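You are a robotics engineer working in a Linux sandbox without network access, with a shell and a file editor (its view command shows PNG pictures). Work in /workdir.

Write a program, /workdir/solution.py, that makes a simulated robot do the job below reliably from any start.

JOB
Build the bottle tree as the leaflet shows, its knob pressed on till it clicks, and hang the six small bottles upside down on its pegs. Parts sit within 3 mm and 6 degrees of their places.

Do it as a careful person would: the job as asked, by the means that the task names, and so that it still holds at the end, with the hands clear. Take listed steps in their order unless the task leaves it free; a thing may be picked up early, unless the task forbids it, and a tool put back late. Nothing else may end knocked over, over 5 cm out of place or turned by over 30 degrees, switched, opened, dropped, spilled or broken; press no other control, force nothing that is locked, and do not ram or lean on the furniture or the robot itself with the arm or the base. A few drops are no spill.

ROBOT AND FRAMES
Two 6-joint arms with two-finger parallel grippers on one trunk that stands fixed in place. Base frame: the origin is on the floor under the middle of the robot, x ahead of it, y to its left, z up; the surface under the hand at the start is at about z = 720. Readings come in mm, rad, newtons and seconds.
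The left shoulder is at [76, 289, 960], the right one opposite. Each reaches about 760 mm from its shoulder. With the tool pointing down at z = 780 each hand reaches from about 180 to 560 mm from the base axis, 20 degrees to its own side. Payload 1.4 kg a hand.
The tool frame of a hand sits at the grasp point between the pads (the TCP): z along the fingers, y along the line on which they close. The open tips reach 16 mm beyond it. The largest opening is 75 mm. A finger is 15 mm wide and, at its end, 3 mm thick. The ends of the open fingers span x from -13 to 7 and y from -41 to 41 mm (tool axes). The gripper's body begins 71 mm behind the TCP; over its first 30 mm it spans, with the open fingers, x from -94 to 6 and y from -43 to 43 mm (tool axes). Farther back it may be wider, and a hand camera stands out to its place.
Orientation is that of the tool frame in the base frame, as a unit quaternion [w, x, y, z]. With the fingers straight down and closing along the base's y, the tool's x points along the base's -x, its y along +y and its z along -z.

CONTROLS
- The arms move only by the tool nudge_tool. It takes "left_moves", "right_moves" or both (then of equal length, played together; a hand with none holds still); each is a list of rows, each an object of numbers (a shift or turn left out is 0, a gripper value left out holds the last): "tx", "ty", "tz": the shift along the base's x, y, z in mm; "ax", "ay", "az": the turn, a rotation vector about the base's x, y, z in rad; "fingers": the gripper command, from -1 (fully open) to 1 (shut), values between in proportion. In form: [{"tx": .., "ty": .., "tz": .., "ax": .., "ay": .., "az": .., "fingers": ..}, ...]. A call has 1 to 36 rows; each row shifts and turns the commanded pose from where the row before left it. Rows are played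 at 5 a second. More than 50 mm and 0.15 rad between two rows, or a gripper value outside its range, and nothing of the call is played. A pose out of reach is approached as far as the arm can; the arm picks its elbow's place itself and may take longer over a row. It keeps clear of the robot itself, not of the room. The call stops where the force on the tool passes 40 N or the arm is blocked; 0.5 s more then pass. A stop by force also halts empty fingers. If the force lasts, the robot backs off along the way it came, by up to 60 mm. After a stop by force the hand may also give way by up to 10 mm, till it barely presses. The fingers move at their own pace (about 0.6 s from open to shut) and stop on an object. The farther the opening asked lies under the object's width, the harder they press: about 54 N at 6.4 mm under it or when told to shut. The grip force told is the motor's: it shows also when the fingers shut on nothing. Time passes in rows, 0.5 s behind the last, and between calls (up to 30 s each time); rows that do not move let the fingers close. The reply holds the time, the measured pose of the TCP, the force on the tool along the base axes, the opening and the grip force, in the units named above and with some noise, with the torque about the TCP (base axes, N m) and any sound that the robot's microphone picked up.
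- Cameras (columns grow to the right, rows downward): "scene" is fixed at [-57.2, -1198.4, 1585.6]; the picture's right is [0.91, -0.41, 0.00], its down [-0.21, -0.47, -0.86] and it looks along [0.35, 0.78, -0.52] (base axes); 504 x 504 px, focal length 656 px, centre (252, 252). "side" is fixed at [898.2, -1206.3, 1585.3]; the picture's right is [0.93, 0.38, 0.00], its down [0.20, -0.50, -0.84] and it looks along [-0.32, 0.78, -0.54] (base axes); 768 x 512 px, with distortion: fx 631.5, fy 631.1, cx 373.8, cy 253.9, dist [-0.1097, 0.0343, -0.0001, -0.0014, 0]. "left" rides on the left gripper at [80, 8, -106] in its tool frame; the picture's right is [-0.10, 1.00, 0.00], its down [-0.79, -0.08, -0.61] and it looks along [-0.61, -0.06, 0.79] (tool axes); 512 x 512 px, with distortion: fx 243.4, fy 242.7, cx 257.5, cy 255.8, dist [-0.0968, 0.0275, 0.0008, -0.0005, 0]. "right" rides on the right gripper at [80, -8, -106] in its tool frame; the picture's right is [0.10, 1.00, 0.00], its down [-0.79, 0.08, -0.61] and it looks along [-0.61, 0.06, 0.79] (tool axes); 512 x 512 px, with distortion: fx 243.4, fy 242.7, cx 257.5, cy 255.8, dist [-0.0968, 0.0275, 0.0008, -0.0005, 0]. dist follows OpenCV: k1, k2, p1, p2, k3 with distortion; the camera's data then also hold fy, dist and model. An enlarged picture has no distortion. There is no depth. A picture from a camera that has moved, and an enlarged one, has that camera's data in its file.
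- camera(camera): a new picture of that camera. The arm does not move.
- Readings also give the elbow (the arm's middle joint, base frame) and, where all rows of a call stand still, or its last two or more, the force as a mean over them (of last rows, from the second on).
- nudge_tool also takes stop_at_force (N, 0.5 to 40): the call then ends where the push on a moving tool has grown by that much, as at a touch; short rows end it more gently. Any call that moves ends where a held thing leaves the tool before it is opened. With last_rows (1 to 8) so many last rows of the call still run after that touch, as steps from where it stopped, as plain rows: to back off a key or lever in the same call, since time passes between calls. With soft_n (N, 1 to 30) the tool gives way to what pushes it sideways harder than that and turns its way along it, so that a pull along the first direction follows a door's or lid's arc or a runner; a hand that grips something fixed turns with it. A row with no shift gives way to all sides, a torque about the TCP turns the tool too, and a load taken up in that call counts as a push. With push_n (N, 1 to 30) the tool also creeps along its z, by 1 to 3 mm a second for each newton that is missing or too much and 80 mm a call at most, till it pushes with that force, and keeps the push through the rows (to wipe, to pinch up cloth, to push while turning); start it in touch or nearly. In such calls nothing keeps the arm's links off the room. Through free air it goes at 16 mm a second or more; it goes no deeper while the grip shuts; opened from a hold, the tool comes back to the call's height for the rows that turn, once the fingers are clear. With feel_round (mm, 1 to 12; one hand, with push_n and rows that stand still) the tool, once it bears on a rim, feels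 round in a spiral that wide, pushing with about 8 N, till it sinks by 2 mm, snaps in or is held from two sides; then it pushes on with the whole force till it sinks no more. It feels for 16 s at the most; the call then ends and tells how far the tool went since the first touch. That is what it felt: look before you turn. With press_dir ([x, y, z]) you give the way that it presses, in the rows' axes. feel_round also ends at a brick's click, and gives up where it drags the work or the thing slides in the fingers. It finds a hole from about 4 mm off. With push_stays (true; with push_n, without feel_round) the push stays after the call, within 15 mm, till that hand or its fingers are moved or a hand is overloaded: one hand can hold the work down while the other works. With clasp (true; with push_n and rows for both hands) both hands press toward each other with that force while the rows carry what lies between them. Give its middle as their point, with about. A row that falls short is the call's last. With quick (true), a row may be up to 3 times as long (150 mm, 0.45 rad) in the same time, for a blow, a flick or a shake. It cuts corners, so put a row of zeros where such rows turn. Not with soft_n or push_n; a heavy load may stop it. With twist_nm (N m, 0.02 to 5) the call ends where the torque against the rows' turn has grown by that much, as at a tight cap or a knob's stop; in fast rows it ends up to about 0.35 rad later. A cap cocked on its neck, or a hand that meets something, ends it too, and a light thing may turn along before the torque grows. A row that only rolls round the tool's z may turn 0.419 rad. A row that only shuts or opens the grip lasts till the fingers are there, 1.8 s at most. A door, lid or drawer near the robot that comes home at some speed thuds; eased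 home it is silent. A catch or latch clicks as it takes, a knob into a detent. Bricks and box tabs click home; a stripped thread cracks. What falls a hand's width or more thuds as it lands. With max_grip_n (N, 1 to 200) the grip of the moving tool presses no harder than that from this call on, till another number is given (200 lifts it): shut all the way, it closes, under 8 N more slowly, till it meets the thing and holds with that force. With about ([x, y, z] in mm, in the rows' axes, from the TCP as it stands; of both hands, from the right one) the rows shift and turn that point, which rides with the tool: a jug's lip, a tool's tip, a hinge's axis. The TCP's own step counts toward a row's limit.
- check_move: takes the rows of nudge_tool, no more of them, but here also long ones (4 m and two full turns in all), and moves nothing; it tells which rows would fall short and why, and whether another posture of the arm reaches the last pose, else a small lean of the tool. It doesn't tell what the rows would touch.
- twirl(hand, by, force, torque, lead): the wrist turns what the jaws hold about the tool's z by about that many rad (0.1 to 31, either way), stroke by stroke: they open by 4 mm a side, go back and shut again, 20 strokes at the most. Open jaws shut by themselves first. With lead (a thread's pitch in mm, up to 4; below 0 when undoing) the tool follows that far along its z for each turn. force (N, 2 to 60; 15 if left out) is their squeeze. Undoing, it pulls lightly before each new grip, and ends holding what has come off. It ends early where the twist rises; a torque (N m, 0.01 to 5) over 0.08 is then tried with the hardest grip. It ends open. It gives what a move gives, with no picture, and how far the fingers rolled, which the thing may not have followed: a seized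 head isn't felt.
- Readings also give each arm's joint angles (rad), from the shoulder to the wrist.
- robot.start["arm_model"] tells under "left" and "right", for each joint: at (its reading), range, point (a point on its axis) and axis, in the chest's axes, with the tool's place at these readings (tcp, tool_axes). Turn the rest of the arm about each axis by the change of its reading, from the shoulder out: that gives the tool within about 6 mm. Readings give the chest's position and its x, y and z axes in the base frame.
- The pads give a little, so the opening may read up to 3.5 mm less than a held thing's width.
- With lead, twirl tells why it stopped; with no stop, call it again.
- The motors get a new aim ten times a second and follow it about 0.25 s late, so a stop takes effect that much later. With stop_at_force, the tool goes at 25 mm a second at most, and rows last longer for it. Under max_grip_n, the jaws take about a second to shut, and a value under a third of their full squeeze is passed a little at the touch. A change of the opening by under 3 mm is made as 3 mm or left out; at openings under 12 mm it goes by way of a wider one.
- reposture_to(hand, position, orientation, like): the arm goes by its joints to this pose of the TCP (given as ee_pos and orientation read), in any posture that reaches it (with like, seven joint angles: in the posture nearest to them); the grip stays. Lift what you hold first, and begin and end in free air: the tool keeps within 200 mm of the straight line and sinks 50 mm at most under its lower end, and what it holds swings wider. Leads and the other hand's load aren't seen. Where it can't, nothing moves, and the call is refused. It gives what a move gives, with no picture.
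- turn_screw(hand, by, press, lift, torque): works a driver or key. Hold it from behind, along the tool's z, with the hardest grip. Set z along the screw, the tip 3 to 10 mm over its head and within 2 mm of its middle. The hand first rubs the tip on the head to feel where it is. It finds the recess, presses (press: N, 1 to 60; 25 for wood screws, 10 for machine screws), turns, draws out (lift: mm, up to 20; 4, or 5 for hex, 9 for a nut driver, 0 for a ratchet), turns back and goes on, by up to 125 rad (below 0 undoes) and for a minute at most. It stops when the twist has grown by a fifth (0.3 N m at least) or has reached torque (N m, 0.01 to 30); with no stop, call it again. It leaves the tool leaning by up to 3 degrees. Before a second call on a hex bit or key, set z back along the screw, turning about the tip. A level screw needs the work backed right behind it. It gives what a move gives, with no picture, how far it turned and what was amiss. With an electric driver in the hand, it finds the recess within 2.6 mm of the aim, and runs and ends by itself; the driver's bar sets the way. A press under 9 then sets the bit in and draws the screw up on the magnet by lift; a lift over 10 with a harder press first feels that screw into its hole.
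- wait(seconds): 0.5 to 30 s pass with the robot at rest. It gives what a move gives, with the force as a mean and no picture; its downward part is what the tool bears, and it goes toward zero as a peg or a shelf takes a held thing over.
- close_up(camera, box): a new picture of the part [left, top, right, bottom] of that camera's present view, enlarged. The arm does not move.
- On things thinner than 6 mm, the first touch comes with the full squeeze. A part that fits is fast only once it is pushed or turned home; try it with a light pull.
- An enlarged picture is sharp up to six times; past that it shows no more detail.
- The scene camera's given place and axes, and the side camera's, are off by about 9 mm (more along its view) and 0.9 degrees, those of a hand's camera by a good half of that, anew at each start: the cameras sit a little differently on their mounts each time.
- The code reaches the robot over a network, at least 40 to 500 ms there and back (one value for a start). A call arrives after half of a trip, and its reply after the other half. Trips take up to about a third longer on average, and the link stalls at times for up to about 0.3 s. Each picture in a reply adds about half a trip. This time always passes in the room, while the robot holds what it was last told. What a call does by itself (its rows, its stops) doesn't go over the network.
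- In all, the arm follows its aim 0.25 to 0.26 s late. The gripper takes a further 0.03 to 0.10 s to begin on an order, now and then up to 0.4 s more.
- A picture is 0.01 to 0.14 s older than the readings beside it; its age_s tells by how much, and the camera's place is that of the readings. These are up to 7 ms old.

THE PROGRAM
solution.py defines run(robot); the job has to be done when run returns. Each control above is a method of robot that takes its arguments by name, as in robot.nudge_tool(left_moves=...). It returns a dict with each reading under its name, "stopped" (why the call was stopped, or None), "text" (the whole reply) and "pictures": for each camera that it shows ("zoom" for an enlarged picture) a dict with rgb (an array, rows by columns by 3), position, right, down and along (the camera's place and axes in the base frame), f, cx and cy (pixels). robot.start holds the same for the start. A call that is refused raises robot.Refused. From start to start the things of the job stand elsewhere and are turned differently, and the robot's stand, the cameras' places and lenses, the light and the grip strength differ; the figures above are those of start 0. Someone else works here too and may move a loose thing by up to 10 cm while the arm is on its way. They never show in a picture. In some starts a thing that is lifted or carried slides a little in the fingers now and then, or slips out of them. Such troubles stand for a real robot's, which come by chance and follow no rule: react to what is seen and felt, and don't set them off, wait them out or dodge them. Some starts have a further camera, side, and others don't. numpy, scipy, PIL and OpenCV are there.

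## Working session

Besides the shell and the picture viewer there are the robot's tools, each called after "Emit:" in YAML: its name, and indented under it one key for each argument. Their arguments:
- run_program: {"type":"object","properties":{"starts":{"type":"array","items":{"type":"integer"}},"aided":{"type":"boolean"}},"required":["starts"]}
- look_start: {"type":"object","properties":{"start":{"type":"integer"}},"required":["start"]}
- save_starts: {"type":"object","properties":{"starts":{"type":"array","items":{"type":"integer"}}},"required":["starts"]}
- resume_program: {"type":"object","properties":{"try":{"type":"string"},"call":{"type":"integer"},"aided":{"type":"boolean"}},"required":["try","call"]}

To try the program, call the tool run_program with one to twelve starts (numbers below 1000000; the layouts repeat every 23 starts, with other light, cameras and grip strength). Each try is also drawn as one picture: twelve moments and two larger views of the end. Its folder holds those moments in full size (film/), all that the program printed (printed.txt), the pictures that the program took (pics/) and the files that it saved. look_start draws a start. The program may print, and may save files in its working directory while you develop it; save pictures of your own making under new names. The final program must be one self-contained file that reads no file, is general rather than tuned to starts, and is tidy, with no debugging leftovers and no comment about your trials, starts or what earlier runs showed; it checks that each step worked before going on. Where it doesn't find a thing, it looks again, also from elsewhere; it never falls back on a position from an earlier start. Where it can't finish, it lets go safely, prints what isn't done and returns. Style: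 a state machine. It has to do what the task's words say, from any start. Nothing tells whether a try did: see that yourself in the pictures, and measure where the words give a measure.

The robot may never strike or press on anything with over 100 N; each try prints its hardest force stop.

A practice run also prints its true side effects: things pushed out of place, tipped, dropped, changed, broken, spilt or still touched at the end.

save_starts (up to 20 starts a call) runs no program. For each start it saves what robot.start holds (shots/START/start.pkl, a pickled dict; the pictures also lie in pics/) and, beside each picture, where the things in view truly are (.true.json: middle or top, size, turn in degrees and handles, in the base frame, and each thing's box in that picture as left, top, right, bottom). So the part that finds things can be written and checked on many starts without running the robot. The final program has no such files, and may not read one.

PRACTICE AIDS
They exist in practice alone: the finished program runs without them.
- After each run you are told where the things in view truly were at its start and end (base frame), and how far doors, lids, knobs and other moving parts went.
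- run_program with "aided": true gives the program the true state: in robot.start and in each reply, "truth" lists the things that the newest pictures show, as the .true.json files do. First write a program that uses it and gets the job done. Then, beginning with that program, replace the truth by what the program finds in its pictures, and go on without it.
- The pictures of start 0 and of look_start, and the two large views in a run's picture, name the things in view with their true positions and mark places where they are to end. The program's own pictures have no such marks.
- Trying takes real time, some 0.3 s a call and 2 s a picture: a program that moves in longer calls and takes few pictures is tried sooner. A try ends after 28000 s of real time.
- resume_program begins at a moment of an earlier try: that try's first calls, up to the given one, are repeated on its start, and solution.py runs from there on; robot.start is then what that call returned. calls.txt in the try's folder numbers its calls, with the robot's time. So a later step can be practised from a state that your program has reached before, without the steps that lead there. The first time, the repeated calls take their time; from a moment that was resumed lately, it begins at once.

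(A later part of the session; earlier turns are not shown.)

```bash
cd /workdir; cat src/1_geometry.py src/2_shapes.py src/3_belief.py
```

```text
"""Builds the bottle tree as its leaflet shows and hangs the six bottles on its pegs.

The arms and cameras are not where they are read to be, so one Kalman filter holds their errors
together with the poses of all things, and every picture is matched against models of the parts.
A state machine works through the leaflet on top of that. Lengths are in mm, angles in rad.
"""
from dataclasses import dataclass, replace

import cv2
import numpy as np
from scipy.linalg import block_diag
from scipy.sparse.csgraph import dijkstra
from scipy.spatial import ConvexHull
from scipy.spatial.transform import Rotation

# ------------------------------------------------------------------------------------- geometry

TABLE = 720.0
UP = np.array([0.0, 0.0, 1.0])
DEG = np.pi / 180


def norm(v):
    return np.linalg.norm(v, axis=-1)


def unit(v):
    v = np.asarray(v, float)
    return v / np.maximum(norm(v), 1e-12)[..., None]


def wrap(angle, period=2 * np.pi):
    return (angle + period / 2) % period - period / 2


def ramp(value, low, high):
    return np.clip((value - low) / (high - low), 0, 1)


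def pose(axes=np.eye(3), place=(0, 0, 0)):
    """4 x 4 poses; like most of this section it takes whole arrays of them."""
    axes, place = np.asarray(axes, float), np.asarray(place, float)
    T = np.zeros(np.broadcast_shapes(axes.shape[:-2], place.shape[:-1]) + (4, 4))
    T[..., :3, :3], T[..., :3, 3], T[..., 3, 3] = axes, place, 1
    return T


def shift(x=0.0, y=0.0, z=0.0):
    return pose(place=np.stack(np.broadcast_arrays(x, y, z), -1))


def spin(axis, angle):
    """Turn about axis 0, 1 or 2."""
    angle = np.asarray(angle, float)
    T = np.zeros(angle.shape + (4, 4))
    i, j = (axis + 1) % 3, (axis + 2) % 3
    T[..., axis, axis] = T[..., 3, 3] = 1
    T[..., i, i] = T[..., j, j] = np.cos(angle)
    T[..., j, i], T[..., i, j] = np.sin(angle), -np.sin(angle)
    return T


def inverse(T):
    axes = np.swapaxes(T[..., :3, :3], -1, -2)
    return pose(axes, -(axes @ T[..., :3, 3:])[..., 0])


def carry(T, points):
    """Points of the frame T, given in the frame around it."""
    place = T[..., None, :3, 3] if T.ndim > 2 else T[:3, 3]
    return np.asarray(points, float) @ np.swapaxes(T[..., :3, :3], -1, -2) + place


def pose_of_step(step):
    """A step is a shift and a rotation vector."""
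    return pose(Rotation.from_rotvec(step[..., 3:]).as_matrix(), step[..., :3])


def step_of_pose(T):
    return np.concatenate([T[..., :3, 3], Rotation.from_matrix(T[..., :3, :3]).as_rotvec()], -1)


def adjoint(T):
    """Takes a small step in the frame T to the same motion in the frame around it."""
    axes = T[:3, :3]
    return np.block([[axes, np.cross(T[:3, 3], axes.T).T], [np.zeros((3, 3)), axes]])


def angle_between(a, b):
    return np.arccos(np.clip((unit(a) * unit(b)).sum(-1), -1, 1))


def yaw_of(T):
    return np.arctan2(T[..., 1, 0], T[..., 0, 0])


def spread(*sigmas):
    """Covariance of independent errors."""
    return np.diag(np.square(np.hstack(sigmas).astype(float)))


FLIP = spin(0, np.pi)

# ----------------------------------------------------------------------------------- kinematics

SIDE = {'left': 1.0, 'right': -1.0}
OTHER = {'left': 'right', 'right': 'left'}
SHOULDER = {hand: np.array([60.0, 300.0 * side, 960.0]) for hand, side in SIDE.items()}
SHOULDER_LINK, UPPER_ARM, WRIST_LINK = 20.0, 264.0, 74.0
FOREARM = np.array([245.0, 0.0, 60.0])
WRIST_TO_TCP = np.array([44.0, 0.0, 166.3])
TOOL = spin(1, np.pi / 2) @ shift(*WRIST_TO_TCP)
JOINT_AXES = (2, 1, 1, 1, 2, 0)
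JOINT_LOW = np.array([-2.58, -1.535, -1.2, -1.535, -1.535, -2.059])
JOINT_HIGH = np.array([2.58, 2.059, 1.483, 1.535, 1.535, 2.059])
LINK_MASSES = ((0.0, (0, 0, 0)), (1.2, (0, 0, 132)), (1.0, (130, 0, 55)), (0.45, (60, 0, 50)),
               (0.35, (20, 0, 0)), (0.75, (81, 0, -9)))


def link_frames(hand, q):
    """The frames behind each of the six joints."""
    q = np.asarray(q, float)
    places = (SHOULDER[hand], (SHOULDER_LINK, 0, 0), (0, 0, UPPER_ARM), FOREARM,
              (WRIST_LINK, 0, 0), (0, 0, 0))
    frames = [np.eye(4)]
    for joint, (axis, place) in enumerate(zip(JOINT_AXES, places)):
        link = spin(axis, q[..., joint])
        link[..., :3, 3] = place
        frames.append(frames[-1] @ link)
    return frames[1:]


def tool_pose(hand, q):
    return link_frames(hand, q)[-1] @ TOOL


def joints_for(hand, T):
    """Joint angles for tool poses, and the room they leave (below zero: out of reach)."""
    wrist = T[..., :3, 3] - T[..., :3, :3] @ WRIST_TO_TCP - SHOULDER[hand]
    base = np.arctan2(wrist[..., 1], wrist[..., 0])
    M = spin(2, -base)[..., :3, :3] @ T[..., :3, :3] @ TOOL[:3, :3].T
    pitch = np.arctan2(-M[..., 2, 0], M[..., 0, 0])
    out = norm(wrist[..., :2]) - SHOULDER_LINK - WRIST_LINK * np.cos(pitch)
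    high = wrist[..., 2] + WRIST_LINK * np.sin(pitch)
    fore = norm(FOREARM)
    stretch = (out ** 2 + high ** 2 - UPPER_ARM ** 2 - fore ** 2) / (2 * UPPER_ARM * fore)
    bend = np.arccos(np.clip(stretch, -1, 1))
    lift = np.arctan2(out, high) - np.arctan2(fore * np.sin(bend), UPPER_ARM + fore * np.cos(bend))
    elbow = bend - np.arctan2(FOREARM[0], FOREARM[2])
    q = np.stack([base, lift, elbow, pitch - lift - elbow, np.arcsin(np.clip(M[..., 1, 0], -1, 1)),
                  np.arctan2(-M[..., 1, 2], M[..., 1, 1])], -1)
    return q, np.minimum(np.minimum(q - JOINT_LOW, JOINT_HIGH - q).min(-1), bend - 0.25)


def joint_steps(hand, q):
    """Columns: the motion that each joint gives the tool, as a small step in the base frame."""
    frames = link_frames(hand, q)
    axes = np.array([frame[:3, axis] for frame, axis in zip(frames, JOINT_AXES)])
    return np.vstack([np.cross([frame[:3, 3] for frame in frames], axes).T, axes.T])


def gravity_torques(hand, q, load):
    """N m at the joints, with a load in kg between the fingers."""
    frames, steps = link_frames(hand, q), joint_steps(hand, q)
    weights = [(link, mass, carry(frames[link], middle))
               for link, (mass, middle) in enumerate(LINK_MASSES)]
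    weights.append((5, load, (frames[5] @ TOOL)[:3, 3]))
    return sum(-0.00981 * mass * (np.r_[UP, np.cross(place, UP)] @ steps) * (np.arange(6) <= link)
               for link, mass, place in weights)


def read_pose(hand, reply):
    w, x, y, z = reply[hand + '_orientation']
    return pose(Rotation.from_quat([x, y, z, w]).as_matrix(), reply[hand + '_ee_pos'])

# --------------------------------------------------------------------------------------- shapes

SAMPLE = 0.5


def sampled(length):
    """Fractions along a line, and for each the widest spacing in mm at which it is used."""
    count = max(int(length / SAMPLE), 1)
    index = np.arange(count) + 4096 - count // 2
    return (np.arange(count) + 0.5) / count, SAMPLE * np.minimum(index & -index, 64)


def pass_by(origin, points, centres):
    """How closely the rays from the origin to the points pass the centres."""
    rays, centres = points - origin, np.atleast_2d(centres) - origin
    along, lengths = rays @ centres.T, (rays ** 2).sum(1)[:, None]
    part = np.clip(along / lengths, 0, 1)
    return np.sqrt(np.abs((centres ** 2).sum(1) - 2 * part * along + part ** 2 * lengths))


class Shape:
    """A part in its own frame: its outline for the cameras and its solids for the planner.

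    lathes: (frame, profile of radius and height, indices of the corners that show as creases).
    hulls: corners of convex pieces. wires: (start, end, normals of the two faces, shows as crease).
    solids: cylinders and rings (frame, outer radius, inner radius, bottom, top).
    period: the turn about z after which it looks the same; 0 if it is round.
    falls: the ways in which it can lie when it has fallen, as tilt and turn in degrees.
    """

    def __init__(self, name, colour, lathes=(), hulls=(), wires=(), solids=(), period=0.0, falls=()):
        self.name, self.colour, self.period = name, colour, period
        self.edges, self.flanks, self.cones = [], [], []
        for lathe in lathes:
            self.add_lathe(*lathe)
        for start, end, first, second, crease in wires:
            start, line = np.asarray(start, float), np.subtract(end, start)
            part, spacing = sampled(norm(line))
            self.add_edge(start + np.outer(part, line), unit(line), unit(first), unit(second),
                          True, crease, spacing)
        self.edges = np.vstack(self.edges or [np.zeros((0, 15))])
        self.flanks = np.vstack(self.flanks or [np.zeros((0, 11))])
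        self.cones = np.reshape(self.cones, (-1, 9))
        self.hulls = [ConvexHull(corners).equations for corners in hulls]
        self.solids = np.reshape([[*carry(frame, UP * (low + high) / 2), *frame[:3, 2],
                                   (outer - inner) / 2, (outer + inner) / 2, (high - low) / 2]
                                  for frame, outer, inner, low, high in solids], (-1, 9))
        self.corners = corners = np.vstack([self.edges[self.edges[:, 14] >= 2, :3], *hulls])
        self.middle = (corners.min(0) + corners.max(0)) / 2
        self.radius = norm(corners - self.middle).max()
        tipped = [spin(1, tilt * DEG) @ spin(2, turn * DEG) @ shift(z=-self.middle[2]) for tilt, turn in falls]
        self.falls = [shift(z=-carry(T, corners)[:, 2].min()) @ T for T in tipped]

    def add_edge(self, points, tangents, first, second, convex, crease, spacing):
        edge = np.zeros((len(points), 15))
        edge[:, :3], edge[:, 3:6], edge[:, 6:9], edge[:, 9:12] = points, tangents, first, second
        edge[:, 12], edge[:, 13], edge[:, 14] = convex, crease, spacing
        self.edges.append(edge)

    def add_lathe(self, frame, profile, creases):
        profile, axis = np.array(profile, float), frame[:3, 2]
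        lines = np.diff(profile, axis=0)
        normals = unit(lines[:, ::-1] * [1, -1])
        for k, ((radius, height), line, normal) in enumerate(zip(profile, lines, normals)):
            rise = line[1] or 0.01
            self.cones.append([*carry(frame, UP * height), *axis * np.sign(rise), radius,
                               line[0] / abs(rise), abs(rise)])
            if normal[0] > 0.05:
                part, spacing = sampled(norm(line))
                flank = np.zeros((len(part), 11))
                flank[:, :3] = carry(frame, np.outer(height + part * line[1], UP))
                flank[:, 3:6], flank[:, 6], flank[:, 7:9] = axis, radius + part * line[0], normal
                flank[:, 9] = spacing
                self.flanks += [flank + side * np.eye(11)[10] for side in (-1, 1)]
            if k and radius:
                part, spacing = sampled(2 * np.pi * radius)
                out = (frame @ spin(2, 2 * np.pi * part))[:, :3, 0]
                before = normals[k - 1]
                self.add_edge(carry(frame, UP * height) + radius * out, np.cross(axis, out),
                              before[0] * out + before[1] * axis, normal[0] * out + normal[1] * axis,
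                              before[0] * normal[1] > before[1] * normal[0], k in creases, spacing)

    def outline(self, eye, spacing):
        """Points, tangents and normals of the lines that face the eye, and which are silhouettes.

        spacing is the angle between points, seen from the eye.
        """
        edges = self.edges[self.edges[:, 14] >= spacing * norm(self.edges[:, :3] - eye)]
        first, second = [(edges[:, k:k + 3] * (eye - edges[:, :3])).sum(1) > 0 for k in (6, 9)]
        rim = (first != second) & (edges[:, 12] > 0)
        shown = rim | (first & second & (edges[:, 13] > 0))
        edges, rim = edges[shown], rim[shown]

        flanks = self.flanks[self.flanks[:, 9] >= spacing * norm(self.flanks[:, :3] - eye)]
        centre, axis, radius, outward, upward, _, side = np.split(flanks, (3, 6, 7, 8, 9, 10), 1)
        above = ((eye - centre) * axis).sum(1, keepdims=True)
        towards = eye - centre - above * axis
        cosine = (radius - upward / outward * above) / (norm(towards)[:, None] + 1e-9)
        out = cosine * unit(towards) + side * np.sqrt(np.abs(1 - cosine ** 2)) * np.cross(axis, unit(towards))
        exists = np.abs(cosine[:, 0]) < 1
        return (np.vstack([edges[:, :3], (centre + radius * out)[exists]]),
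                np.vstack([edges[:, 3:6], (outward * axis - upward * out)[exists]]),
                np.vstack([unit(edges[:, 6:9] + edges[:, 9:12]), (outward * out + upward * axis)[exists]]),
                np.r_[rim, np.ones(exists.sum(), bool)])

    def hides(self, eye, points):
        """Which of the points lie behind this shape, seen from the eye."""
        hidden = pass_by(eye, points, self.middle)[:, 0] < self.radius
        if not hidden.any():
            return hidden
        rays = points[hidden] - eye
        start, axis = eye - self.cones[:, :3], self.cones[:, 3:6]
        radius, slope, length = self.cones[:, 6:].T
        height, climb = (start * axis).sum(1), rays @ axis.T
        radius = radius + slope * height
        a = (rays ** 2).sum(1)[:, None] - (1 + slope ** 2) * climb ** 2 + 1e-9
        b = rays @ start.T - climb * (height + slope * radius)
        square = b * b - a * ((start ** 2).sum(1) - height ** 2 - radius ** 2)
        hit = np.zeros(len(rays), bool)
        for side in (-1, 1):
            part = (side * np.sqrt(np.abs(square)) - b) / a
            level = height + part * climb
            hit |= ((square > 0) & (part > 0) & (part < 1) & (level > 0) & (level < length)).any(1)
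        for planes in self.hulls:
            rate = rays @ planes[:, :3].T + 1e-12
            part = -(planes[:, :3] @ eye + planes[:, 3]) / rate
            hit |= np.where(rate < 0, part, 0).max(1) < np.where(rate > 0, part, 1).min(1).clip(max=1)
        hidden[hidden] = hit
        return hidden


class Balls:
    """Rows of centre and radius that stand for the arms, which only ever hide things."""

    def __init__(self, balls):
        self.balls = balls

    def hides(self, eye, points):
        return (pass_by(eye, points, self.balls[:, :3]) < self.balls[:, 3]).any(1)


def prism(corners, bottom, top):
    """Hull and wires of an upright prism whose corners run anticlockwise."""
    corners = np.c_[corners, np.zeros(len(corners))]
    ends = np.roll(corners, -1, 0)
    normals = np.cross(ends - corners, UP)
    wires = []
    for start, end, before, normal in zip(corners, ends, np.roll(normals, 1, 0), normals):
        wires += [(start + UP * bottom, start + UP * top, before, normal, False),
                  (start + UP * top, end + UP * top, normal, UP, True),
                  (start + UP * bottom, end + UP * bottom, normal, -UP, False)]
    return {'hulls': [np.vstack([corners + UP * bottom, corners + UP * top])], 'wires': wires}


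def sockets_at(height):
    return [spin(2, k * 120 * DEG) @ shift(48.5, 0, height) @ spin(1, 38 * DEG) for k in range(3)]


HERE = np.eye(4)
TRAY, TRAY_FLOOR, COLUMN, COLUMN_TOP, TIER_TOP = 116.0, 5.0, 24.0, 110.0, 85.0
PEG_RADIUS, PEG_LENGTH, SOCKET_DEPTH = 7.5, 115.0, 28.0
BOTTLE_LENGTH = 160.0
FOOT_SOCKETS, TIER_SOCKETS = sockets_at(73.3), sockets_at(66.0)
SOCKET = [(0, -58), (10, -58), (13.3, -31), (13.3, -0.8), (12.5, 0), (8.6, 0), (7.6, -1),
          (7.6, -SOCKET_DEPTH), (0, -SOCKET_DEPTH)], (3, 6)
SPIGOT = [carry(spin(2, k * 120 * DEG), (7.6, side * 8.6, 0))[:2] for k in range(3) for side in (-1, 1)]
HOLES = [shift(x, y, 8) for x in (-50, 0, 50) for y in (-25, 25)]

FOOT = Shape(
    'foot', 'red', period=120 * DEG, **prism(SPIGOT, COLUMN_TOP, 128),
    lathes=[(HERE, [(0, 0), (119, 0), (129.3, 22), (126.3, 22), (TRAY, TRAY_FLOOR), (40, TRAY_FLOOR), (COLUMN, 16),
                    (COLUMN, COLUMN_TOP - 1.2), (COLUMN - 1.2, COLUMN_TOP), (0, COLUMN_TOP)], (7,))]
    + [(socket, *SOCKET) for socket in FOOT_SOCKETS],
    solids=[(HERE, 120, -120, 0, 1), (HERE, 130, 117, 0, 22), (HERE, 36, -36, 0, 12),
            (HERE, COLUMN, -COLUMN, 0, COLUMN_TOP), (HERE, 12, -12, COLUMN_TOP, 130)]
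    + [(socket, 13.5, -13.5, -45, 0) for socket in FOOT_SOCKETS])
TIER = Shape(
    'upper tier', 'red', period=120 * DEG, falls=((78, 60), (122, 60), (144, 0)),
    lathes=[(HERE, [(0, 0), (COLUMN - 1, 0), (COLUMN, 1), (COLUMN, TIER_TOP - 1.2), (COLUMN - 1.2, TIER_TOP),
                    (9, TIER_TOP), (9, 95.5), (7.5, 97), (0, 97)], (3, 6))]
    + [(socket, *SOCKET) for socket in TIER_SOCKETS],
    solids=[(HERE, COLUMN, -COLUMN, 0, TIER_TOP), (HERE, 9, -9, TIER_TOP, 97)]
    + [(socket, 13.5, -13.5, -45, 0) for socket in TIER_SOCKETS])
KNOB = Shape(
    'knob', 'white', falls=((82, 0), (180, 0)),
    lathes=[(HERE, [(0, 0), (15, 0), (12.6, 20), (20, 24), (20, 31), (19.3, 33), (17.8, 34.8), (15.4, 36), (0, 36)], ())],
    solids=[(HERE, 15, -15, 0, 22), (HERE, 20, -20, 22, 36)])
PEG = Shape(
    'peg', 'white', falls=((90, 0),),
    lathes=[(HERE, [(0, 0), (5, 0), (PEG_RADIUS, 4), (PEG_RADIUS, PEG_LENGTH - 4), (5, PEG_LENGTH),
                    (0, PEG_LENGTH)], ())],
    solids=[(HERE, PEG_RADIUS, -PEG_RADIUS, 0, PEG_LENGTH)])
BOTTLE = Shape(
    'bottle', 'green', falls=((90, 0),),
    lathes=[(HERE, [(0, 0), (24.5, 0), (26.4, 2), (26.4, 78.4), (12.7, 108), (12.7, 153.5), (13.7, 155.5),
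                    (13.7, 158.5), (12.7, BOTTLE_LENGTH), (0, BOTTLE_LENGTH)], ())],
    solids=[(HERE, 26.5, -26.5, 0, 84), (HERE, 22, -22, 84, 96), (HERE, 17, -17, 96, 106),
            (HERE, 13.5, -13.5, 106, BOTTLE_LENGTH)])
HOLDER = Shape(
    'peg holder', 'brown', period=180 * DEG, **prism([(70, -45), (70, 45), (-70, 45), (-70, -45)], 0, 40),
    solids=[(shift(x, 0, 0), 45, -45, 0, 40) for x in (-25, 25)]
    + [(shift(x, y, 0), 18, -18, 0, 40) for x in (-56, 0, 56) for y in (-31, 31)])

OPEN = 74.9
FINGER_BACK = np.array([(5.5, 0, 16), (5.5, 2.6, 16), (6.4, 4.2, 4), (7.4, 5.6, -10), (8.4, 10.1, -25),
                        (9.5, 15.3, -40), (10.4, 19.4, -52), (10.9, 19.9, -60)])
FINGER_HEEL = np.array([(5.5, 0, 16), (-5.4, 0, 16.3), (-17.2, 0, 3), (-25.7, 0, -10), (-37, 0, -28)])
FINGERS = {side: Shape('finger', 'black', hulls=[(1, side, 1) * np.vstack(
    [FINGER_BACK[[1, 5]], FINGER_HEEL, [(x, y, -66) for x in (11, -70) for y in (0, 21)]])]) for side in (-1, 1)}
OPEN_FINGERS = Shape('open fingers', 'black', wires=[
    (*(line[k:k + 2] + (0, OPEN / 2, 0)) * (1, side, 1), np.multiply(front, (1, side, 1)),
     np.multiply(back, (1, side, 1)), False)
    for line, front, back in ((FINGER_BACK, (1, 0, -0.1), (0, 0.6, 1)), (FINGER_HEEL, (0, -1, 0), (-0.5, 0, 1)))
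    for k in range(len(line) - 1) for side in (-1, 1)])
PALM = Shape('palm', 'black', hulls=[[(x, y, z) for x in (8, -94) for y in (-45, 45) for z in (-59, -200)]])
FINGER_BALLS = np.array([(x, y, z, radius) for z, y, radius, row in (
    (14.5, 1.3, 1.7, (4, -4)), (8, 1.8, 2.2, (4, -3, -10)), (0, 2.3, 2.7, (4, -6, -16)), (-9, 2.8, 3.3, (4, -9, -22)),
    (-19, 4, 5, (3, -12, -27)), (-30, 6, 7, (2, -16, -34)), (-43, 9, 9, (1, -18, -37, -54)),
    (-57, 12, 12, (0, -21, -42, -63, -84))) for x in row])
PALM_BALLS = np.array([(x, y, -78, 15) for x in (-6, -31, -57, -82) for y in (-31, 0, 31)]
                      + [(-44, 0, z, 31) for z in (-108, -135, -162, -182)] + [(-80, 0, -100, 14)]
                      + [(x, 0, -120, 9) for x in (-5, 15, 35, 55)] + [(72, 0, -119, 13), (88, 0, -117, 23)])
LINK_BALLS = {1: np.array([(0, 0, 130, 38), (0, 0, 200, 38), (0, 0, 264, 45)]),
              2: np.array([(0, 0, 50, 45), (50, 0, 60, 35), (100, 0, 60, 33), (150, 0, 60, 33),
                           (195, 0, 60, 35), (245, 0, 60, 43)]),
              3: np.array([(35, 0, 55, 28), (74, 0, 50, 33), (74, 0, 72, 33)])}
SHOULDER_BALLS = np.array([(*shoulder + (10, 0, z), 50) for shoulder in SHOULDER.values() for z in (-40, 5, 55)])


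def carry_balls(T, balls):
    centres = carry(T, balls[:, :3])
    return np.concatenate([centres, np.broadcast_to(balls[:, 3:], centres.shape[:-1] + (1,))], -1)


def hand_balls(opening):
    """The hand in its tool frame, fingers first."""
    return np.vstack([(FINGER_BALLS + (0, opening / 2, 0, 0)) * (1, side, 1, 1) for side in (-1, 1)]
                     + [PALM_BALLS])


def arm_balls(hand, q, tool_balls):
    frames = link_frames(hand, q)
    return np.concatenate([carry_balls(frames[link], balls) for link, balls in LINK_BALLS.items()]
                          + [carry_balls(frames[5] @ TOOL, tool_balls)], -2)


def carry_solids(T, solids):
    return np.hstack([carry(T, solids[:, :3]), solids[:, 3:6] @ T[:3, :3].T, solids[:, 6:]])


def distances(points, solids):
    """Signed distance of each point from the nearest of the solids."""
    centres, axes = solids[:, :3], solids[:, 3:6]
    along = points @ axes.T - (centres * axes).sum(1)
    square = (points ** 2).sum(-1)[..., None] - 2 * points @ centres.T + (centres ** 2).sum(1)
    across = np.abs(np.sqrt(np.abs(square - along ** 2)) - solids[:, 7]) - solids[:, 6]
    along = np.abs(along) - solids[:, 8]
    return (np.maximum(along, across).clip(max=0) + np.hypot(along.clip(0), across.clip(0))).min(-1)

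# --------------------------------------------------------------------------------------- belief

@dataclass(frozen=True)
class Posture:
    """An arm as read: joint angles, the way each joint last went, opening in mm and load in kg."""
    q: np.ndarray
    sense: np.ndarray
    opening: float
    load: float = 0.0


@dataclass(eq=False)
class Body:
    """A thing or a camera. Its pose is local to its parent: the room (None), a hand or a body."""
    shape: Shape
    local: np.ndarray
    parent: object
    slot: slice
    known: bool = False
    misses: int = 0


JOINT_OFFSET = [0.04] * 6
JOINT_SAG = [1e-5, 0.003, 0.003, 0.005, 0.004, 0.004]
JOINT_LASH = [0.002, 0.0007, 0.0007, 0.0007, 0.0015, 0.0015]
JOINT_SLACK = np.array([0.0015, 0.0015, 0.0015, 0.002, 0.0025, 0.0025])


class Belief:
    """Kalman filter over the errors of the joints and the poses of all bodies.

    A joint's error is an offset, a sag under its torque, a backlash and a slack that is
    forgotten as the arm moves on. A body's error is a small step in its own frame.
    """

    def __init__(self, postures):
        self.cov = np.zeros((0, 0))
        self.bodies = []
        self.errors = {hand: np.zeros(24) for hand in SIDE}
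        self.slots = {hand: self.grow(spread(JOINT_OFFSET, JOINT_SAG, JOINT_LASH, JOINT_SLACK))
                      for hand in SIDE}
        self.postures = dict(postures)
        self.terms, self.joints, self.tools = {}, {}, {}
        self.visit(postures)

    def grow(self, cov):
        first = len(self.cov)
        self.cov = block_diag(self.cov, cov) if first else cov
        return slice(first, len(self.cov))

    def add(self, shape, local, cov, parent=None):
        self.bodies.append(Body(shape, local, parent, self.grow(cov)))
        return self.bodies[-1]

    def things(self, *shapes):
        return [body for body in self.bodies if body.known and (not shapes or body.shape in shapes)]

    @staticmethod
    def error_terms(hand, posture):
        torques = gravity_torques(hand, posture.q, posture.load)
        return np.hstack([np.eye(6), np.diag(torques), np.diag(posture.sense), np.eye(6)])

    def visit(self, postures):
        """The arms now stand like this."""
        for hand, posture in postures.items():
            moved, end = np.abs(posture.q - self.postures[hand].q), self.slots[hand].stop
            kept = np.exp(-moved / 0.3 - moved.max())
            self.errors[hand][-6:] *= kept
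            self.forget(slice(end - 6, end), kept, JOINT_SLACK)
            self.terms[hand] = self.error_terms(hand, posture)
        self.postures = dict(postures)
        self.correct(np.zeros(len(self.cov)))

    def forget(self, slot, kept, sigmas):
        self.cov[slot] *= kept[:, None]
        self.cov[:, slot] *= kept
        self.cov[slot, slot] += np.diag(1 - kept ** 2) * spread(sigmas)

    def correct(self, change):
        for hand in SIDE:
            self.errors[hand] += change[self.slots[hand]]
            self.joints[hand] = self.postures[hand].q + self.terms[hand] @ self.errors[hand]
            self.tools[hand] = tool_pose(hand, self.joints[hand])
        if self.bodies and change.any():
            steps = pose_of_step(np.array([change[body.slot] for body in self.bodies]))
            for body, step in zip(self.bodies, steps):
                body.local = body.local @ step

    def pose(self, node):
        if isinstance(node, Body):
            return self.pose(node.parent) @ node.local
        return self.tools[node] if node else HERE

    def motion(self, node):
        """How the errors move a node, as small steps in the base frame."""
        if isinstance(node, Body):
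            motion = self.motion(node.parent)
            motion[:, node.slot] = adjoint(self.pose(node))
            return motion
        motion = np.zeros((6, len(self.cov)))
        if node:
            motion[:, self.slots[node]] = joint_steps(node, self.joints[node]) @ self.terms[node]
        return motion

    def relation(self, frame, node):
        """The pose of a node in the frame of another, and how the errors change it."""
        T = self.pose(node)
        return inverse(self.pose(frame)) @ T, adjoint(inverse(T)) @ (self.motion(node) - self.motion(frame))

    def doubt(self, frame, node):
        effect = self.relation(frame, node)[1]
        return effect @ self.cov @ effect.T

    def fuse(self, frame, node, T, information, pull=np.zeros(6)):
        """Takes in a measure of node in frame, whose cost is a parabola in the step from T."""
        total = np.zeros(len(self.cov))
        for _ in range(3):
            now, effect = self.relation(frame, node)
            shared = self.cov @ effect.T
            gain = shared @ np.linalg.inv(np.eye(6) + information @ effect @ shared)
            change = gain @ (pull - information @ (step_of_pose(inverse(T) @ now) - effect @ total))
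            self.correct(change - total)
            total = change
        self.cov -= gain @ information @ shared.T
        self.cov = (self.cov + self.cov.T) / 2

    def loosen(self, body, cov):
        self.cov[body.slot, body.slot] += cov

    def rattle(self, body, middle, sigmas):
        """A body with play around a middle pose has been touched."""
        kept = np.full(6, 0.85)
        body.local = middle @ pose_of_step(kept * step_of_pose(inverse(middle) @ body.local))
        self.forget(body.slot, kept, sigmas)

    def attach(self, body, parent):
        """The body stays where it is and moves with a new parent from now on."""
        body.local, effect = self.relation(parent, body)
        body.parent = parent
        self.cov[body.slot] = effect @ self.cov
        self.cov[:, body.slot] = self.cov @ effect.T

    def put(self, body, parent, local, cov):
        """Forgets where the body was."""
        body.parent, body.local, body.known, body.misses = parent, local, True, 0
        self.cov[body.slot] = 0
        self.cov[:, body.slot] = 0
        self.loosen(body, cov)

    def rides_on(self, body, node):
        return body is node or body.parent == node or (isinstance(body.parent, Body)
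                                                       and self.rides_on(body.parent, node))

    def riders(self, node):
        return [body for body in self.things() if self.rides_on(body, node)]

    def held(self, hand):
        return next((body for body in self.things() if body.parent == hand), None)
```

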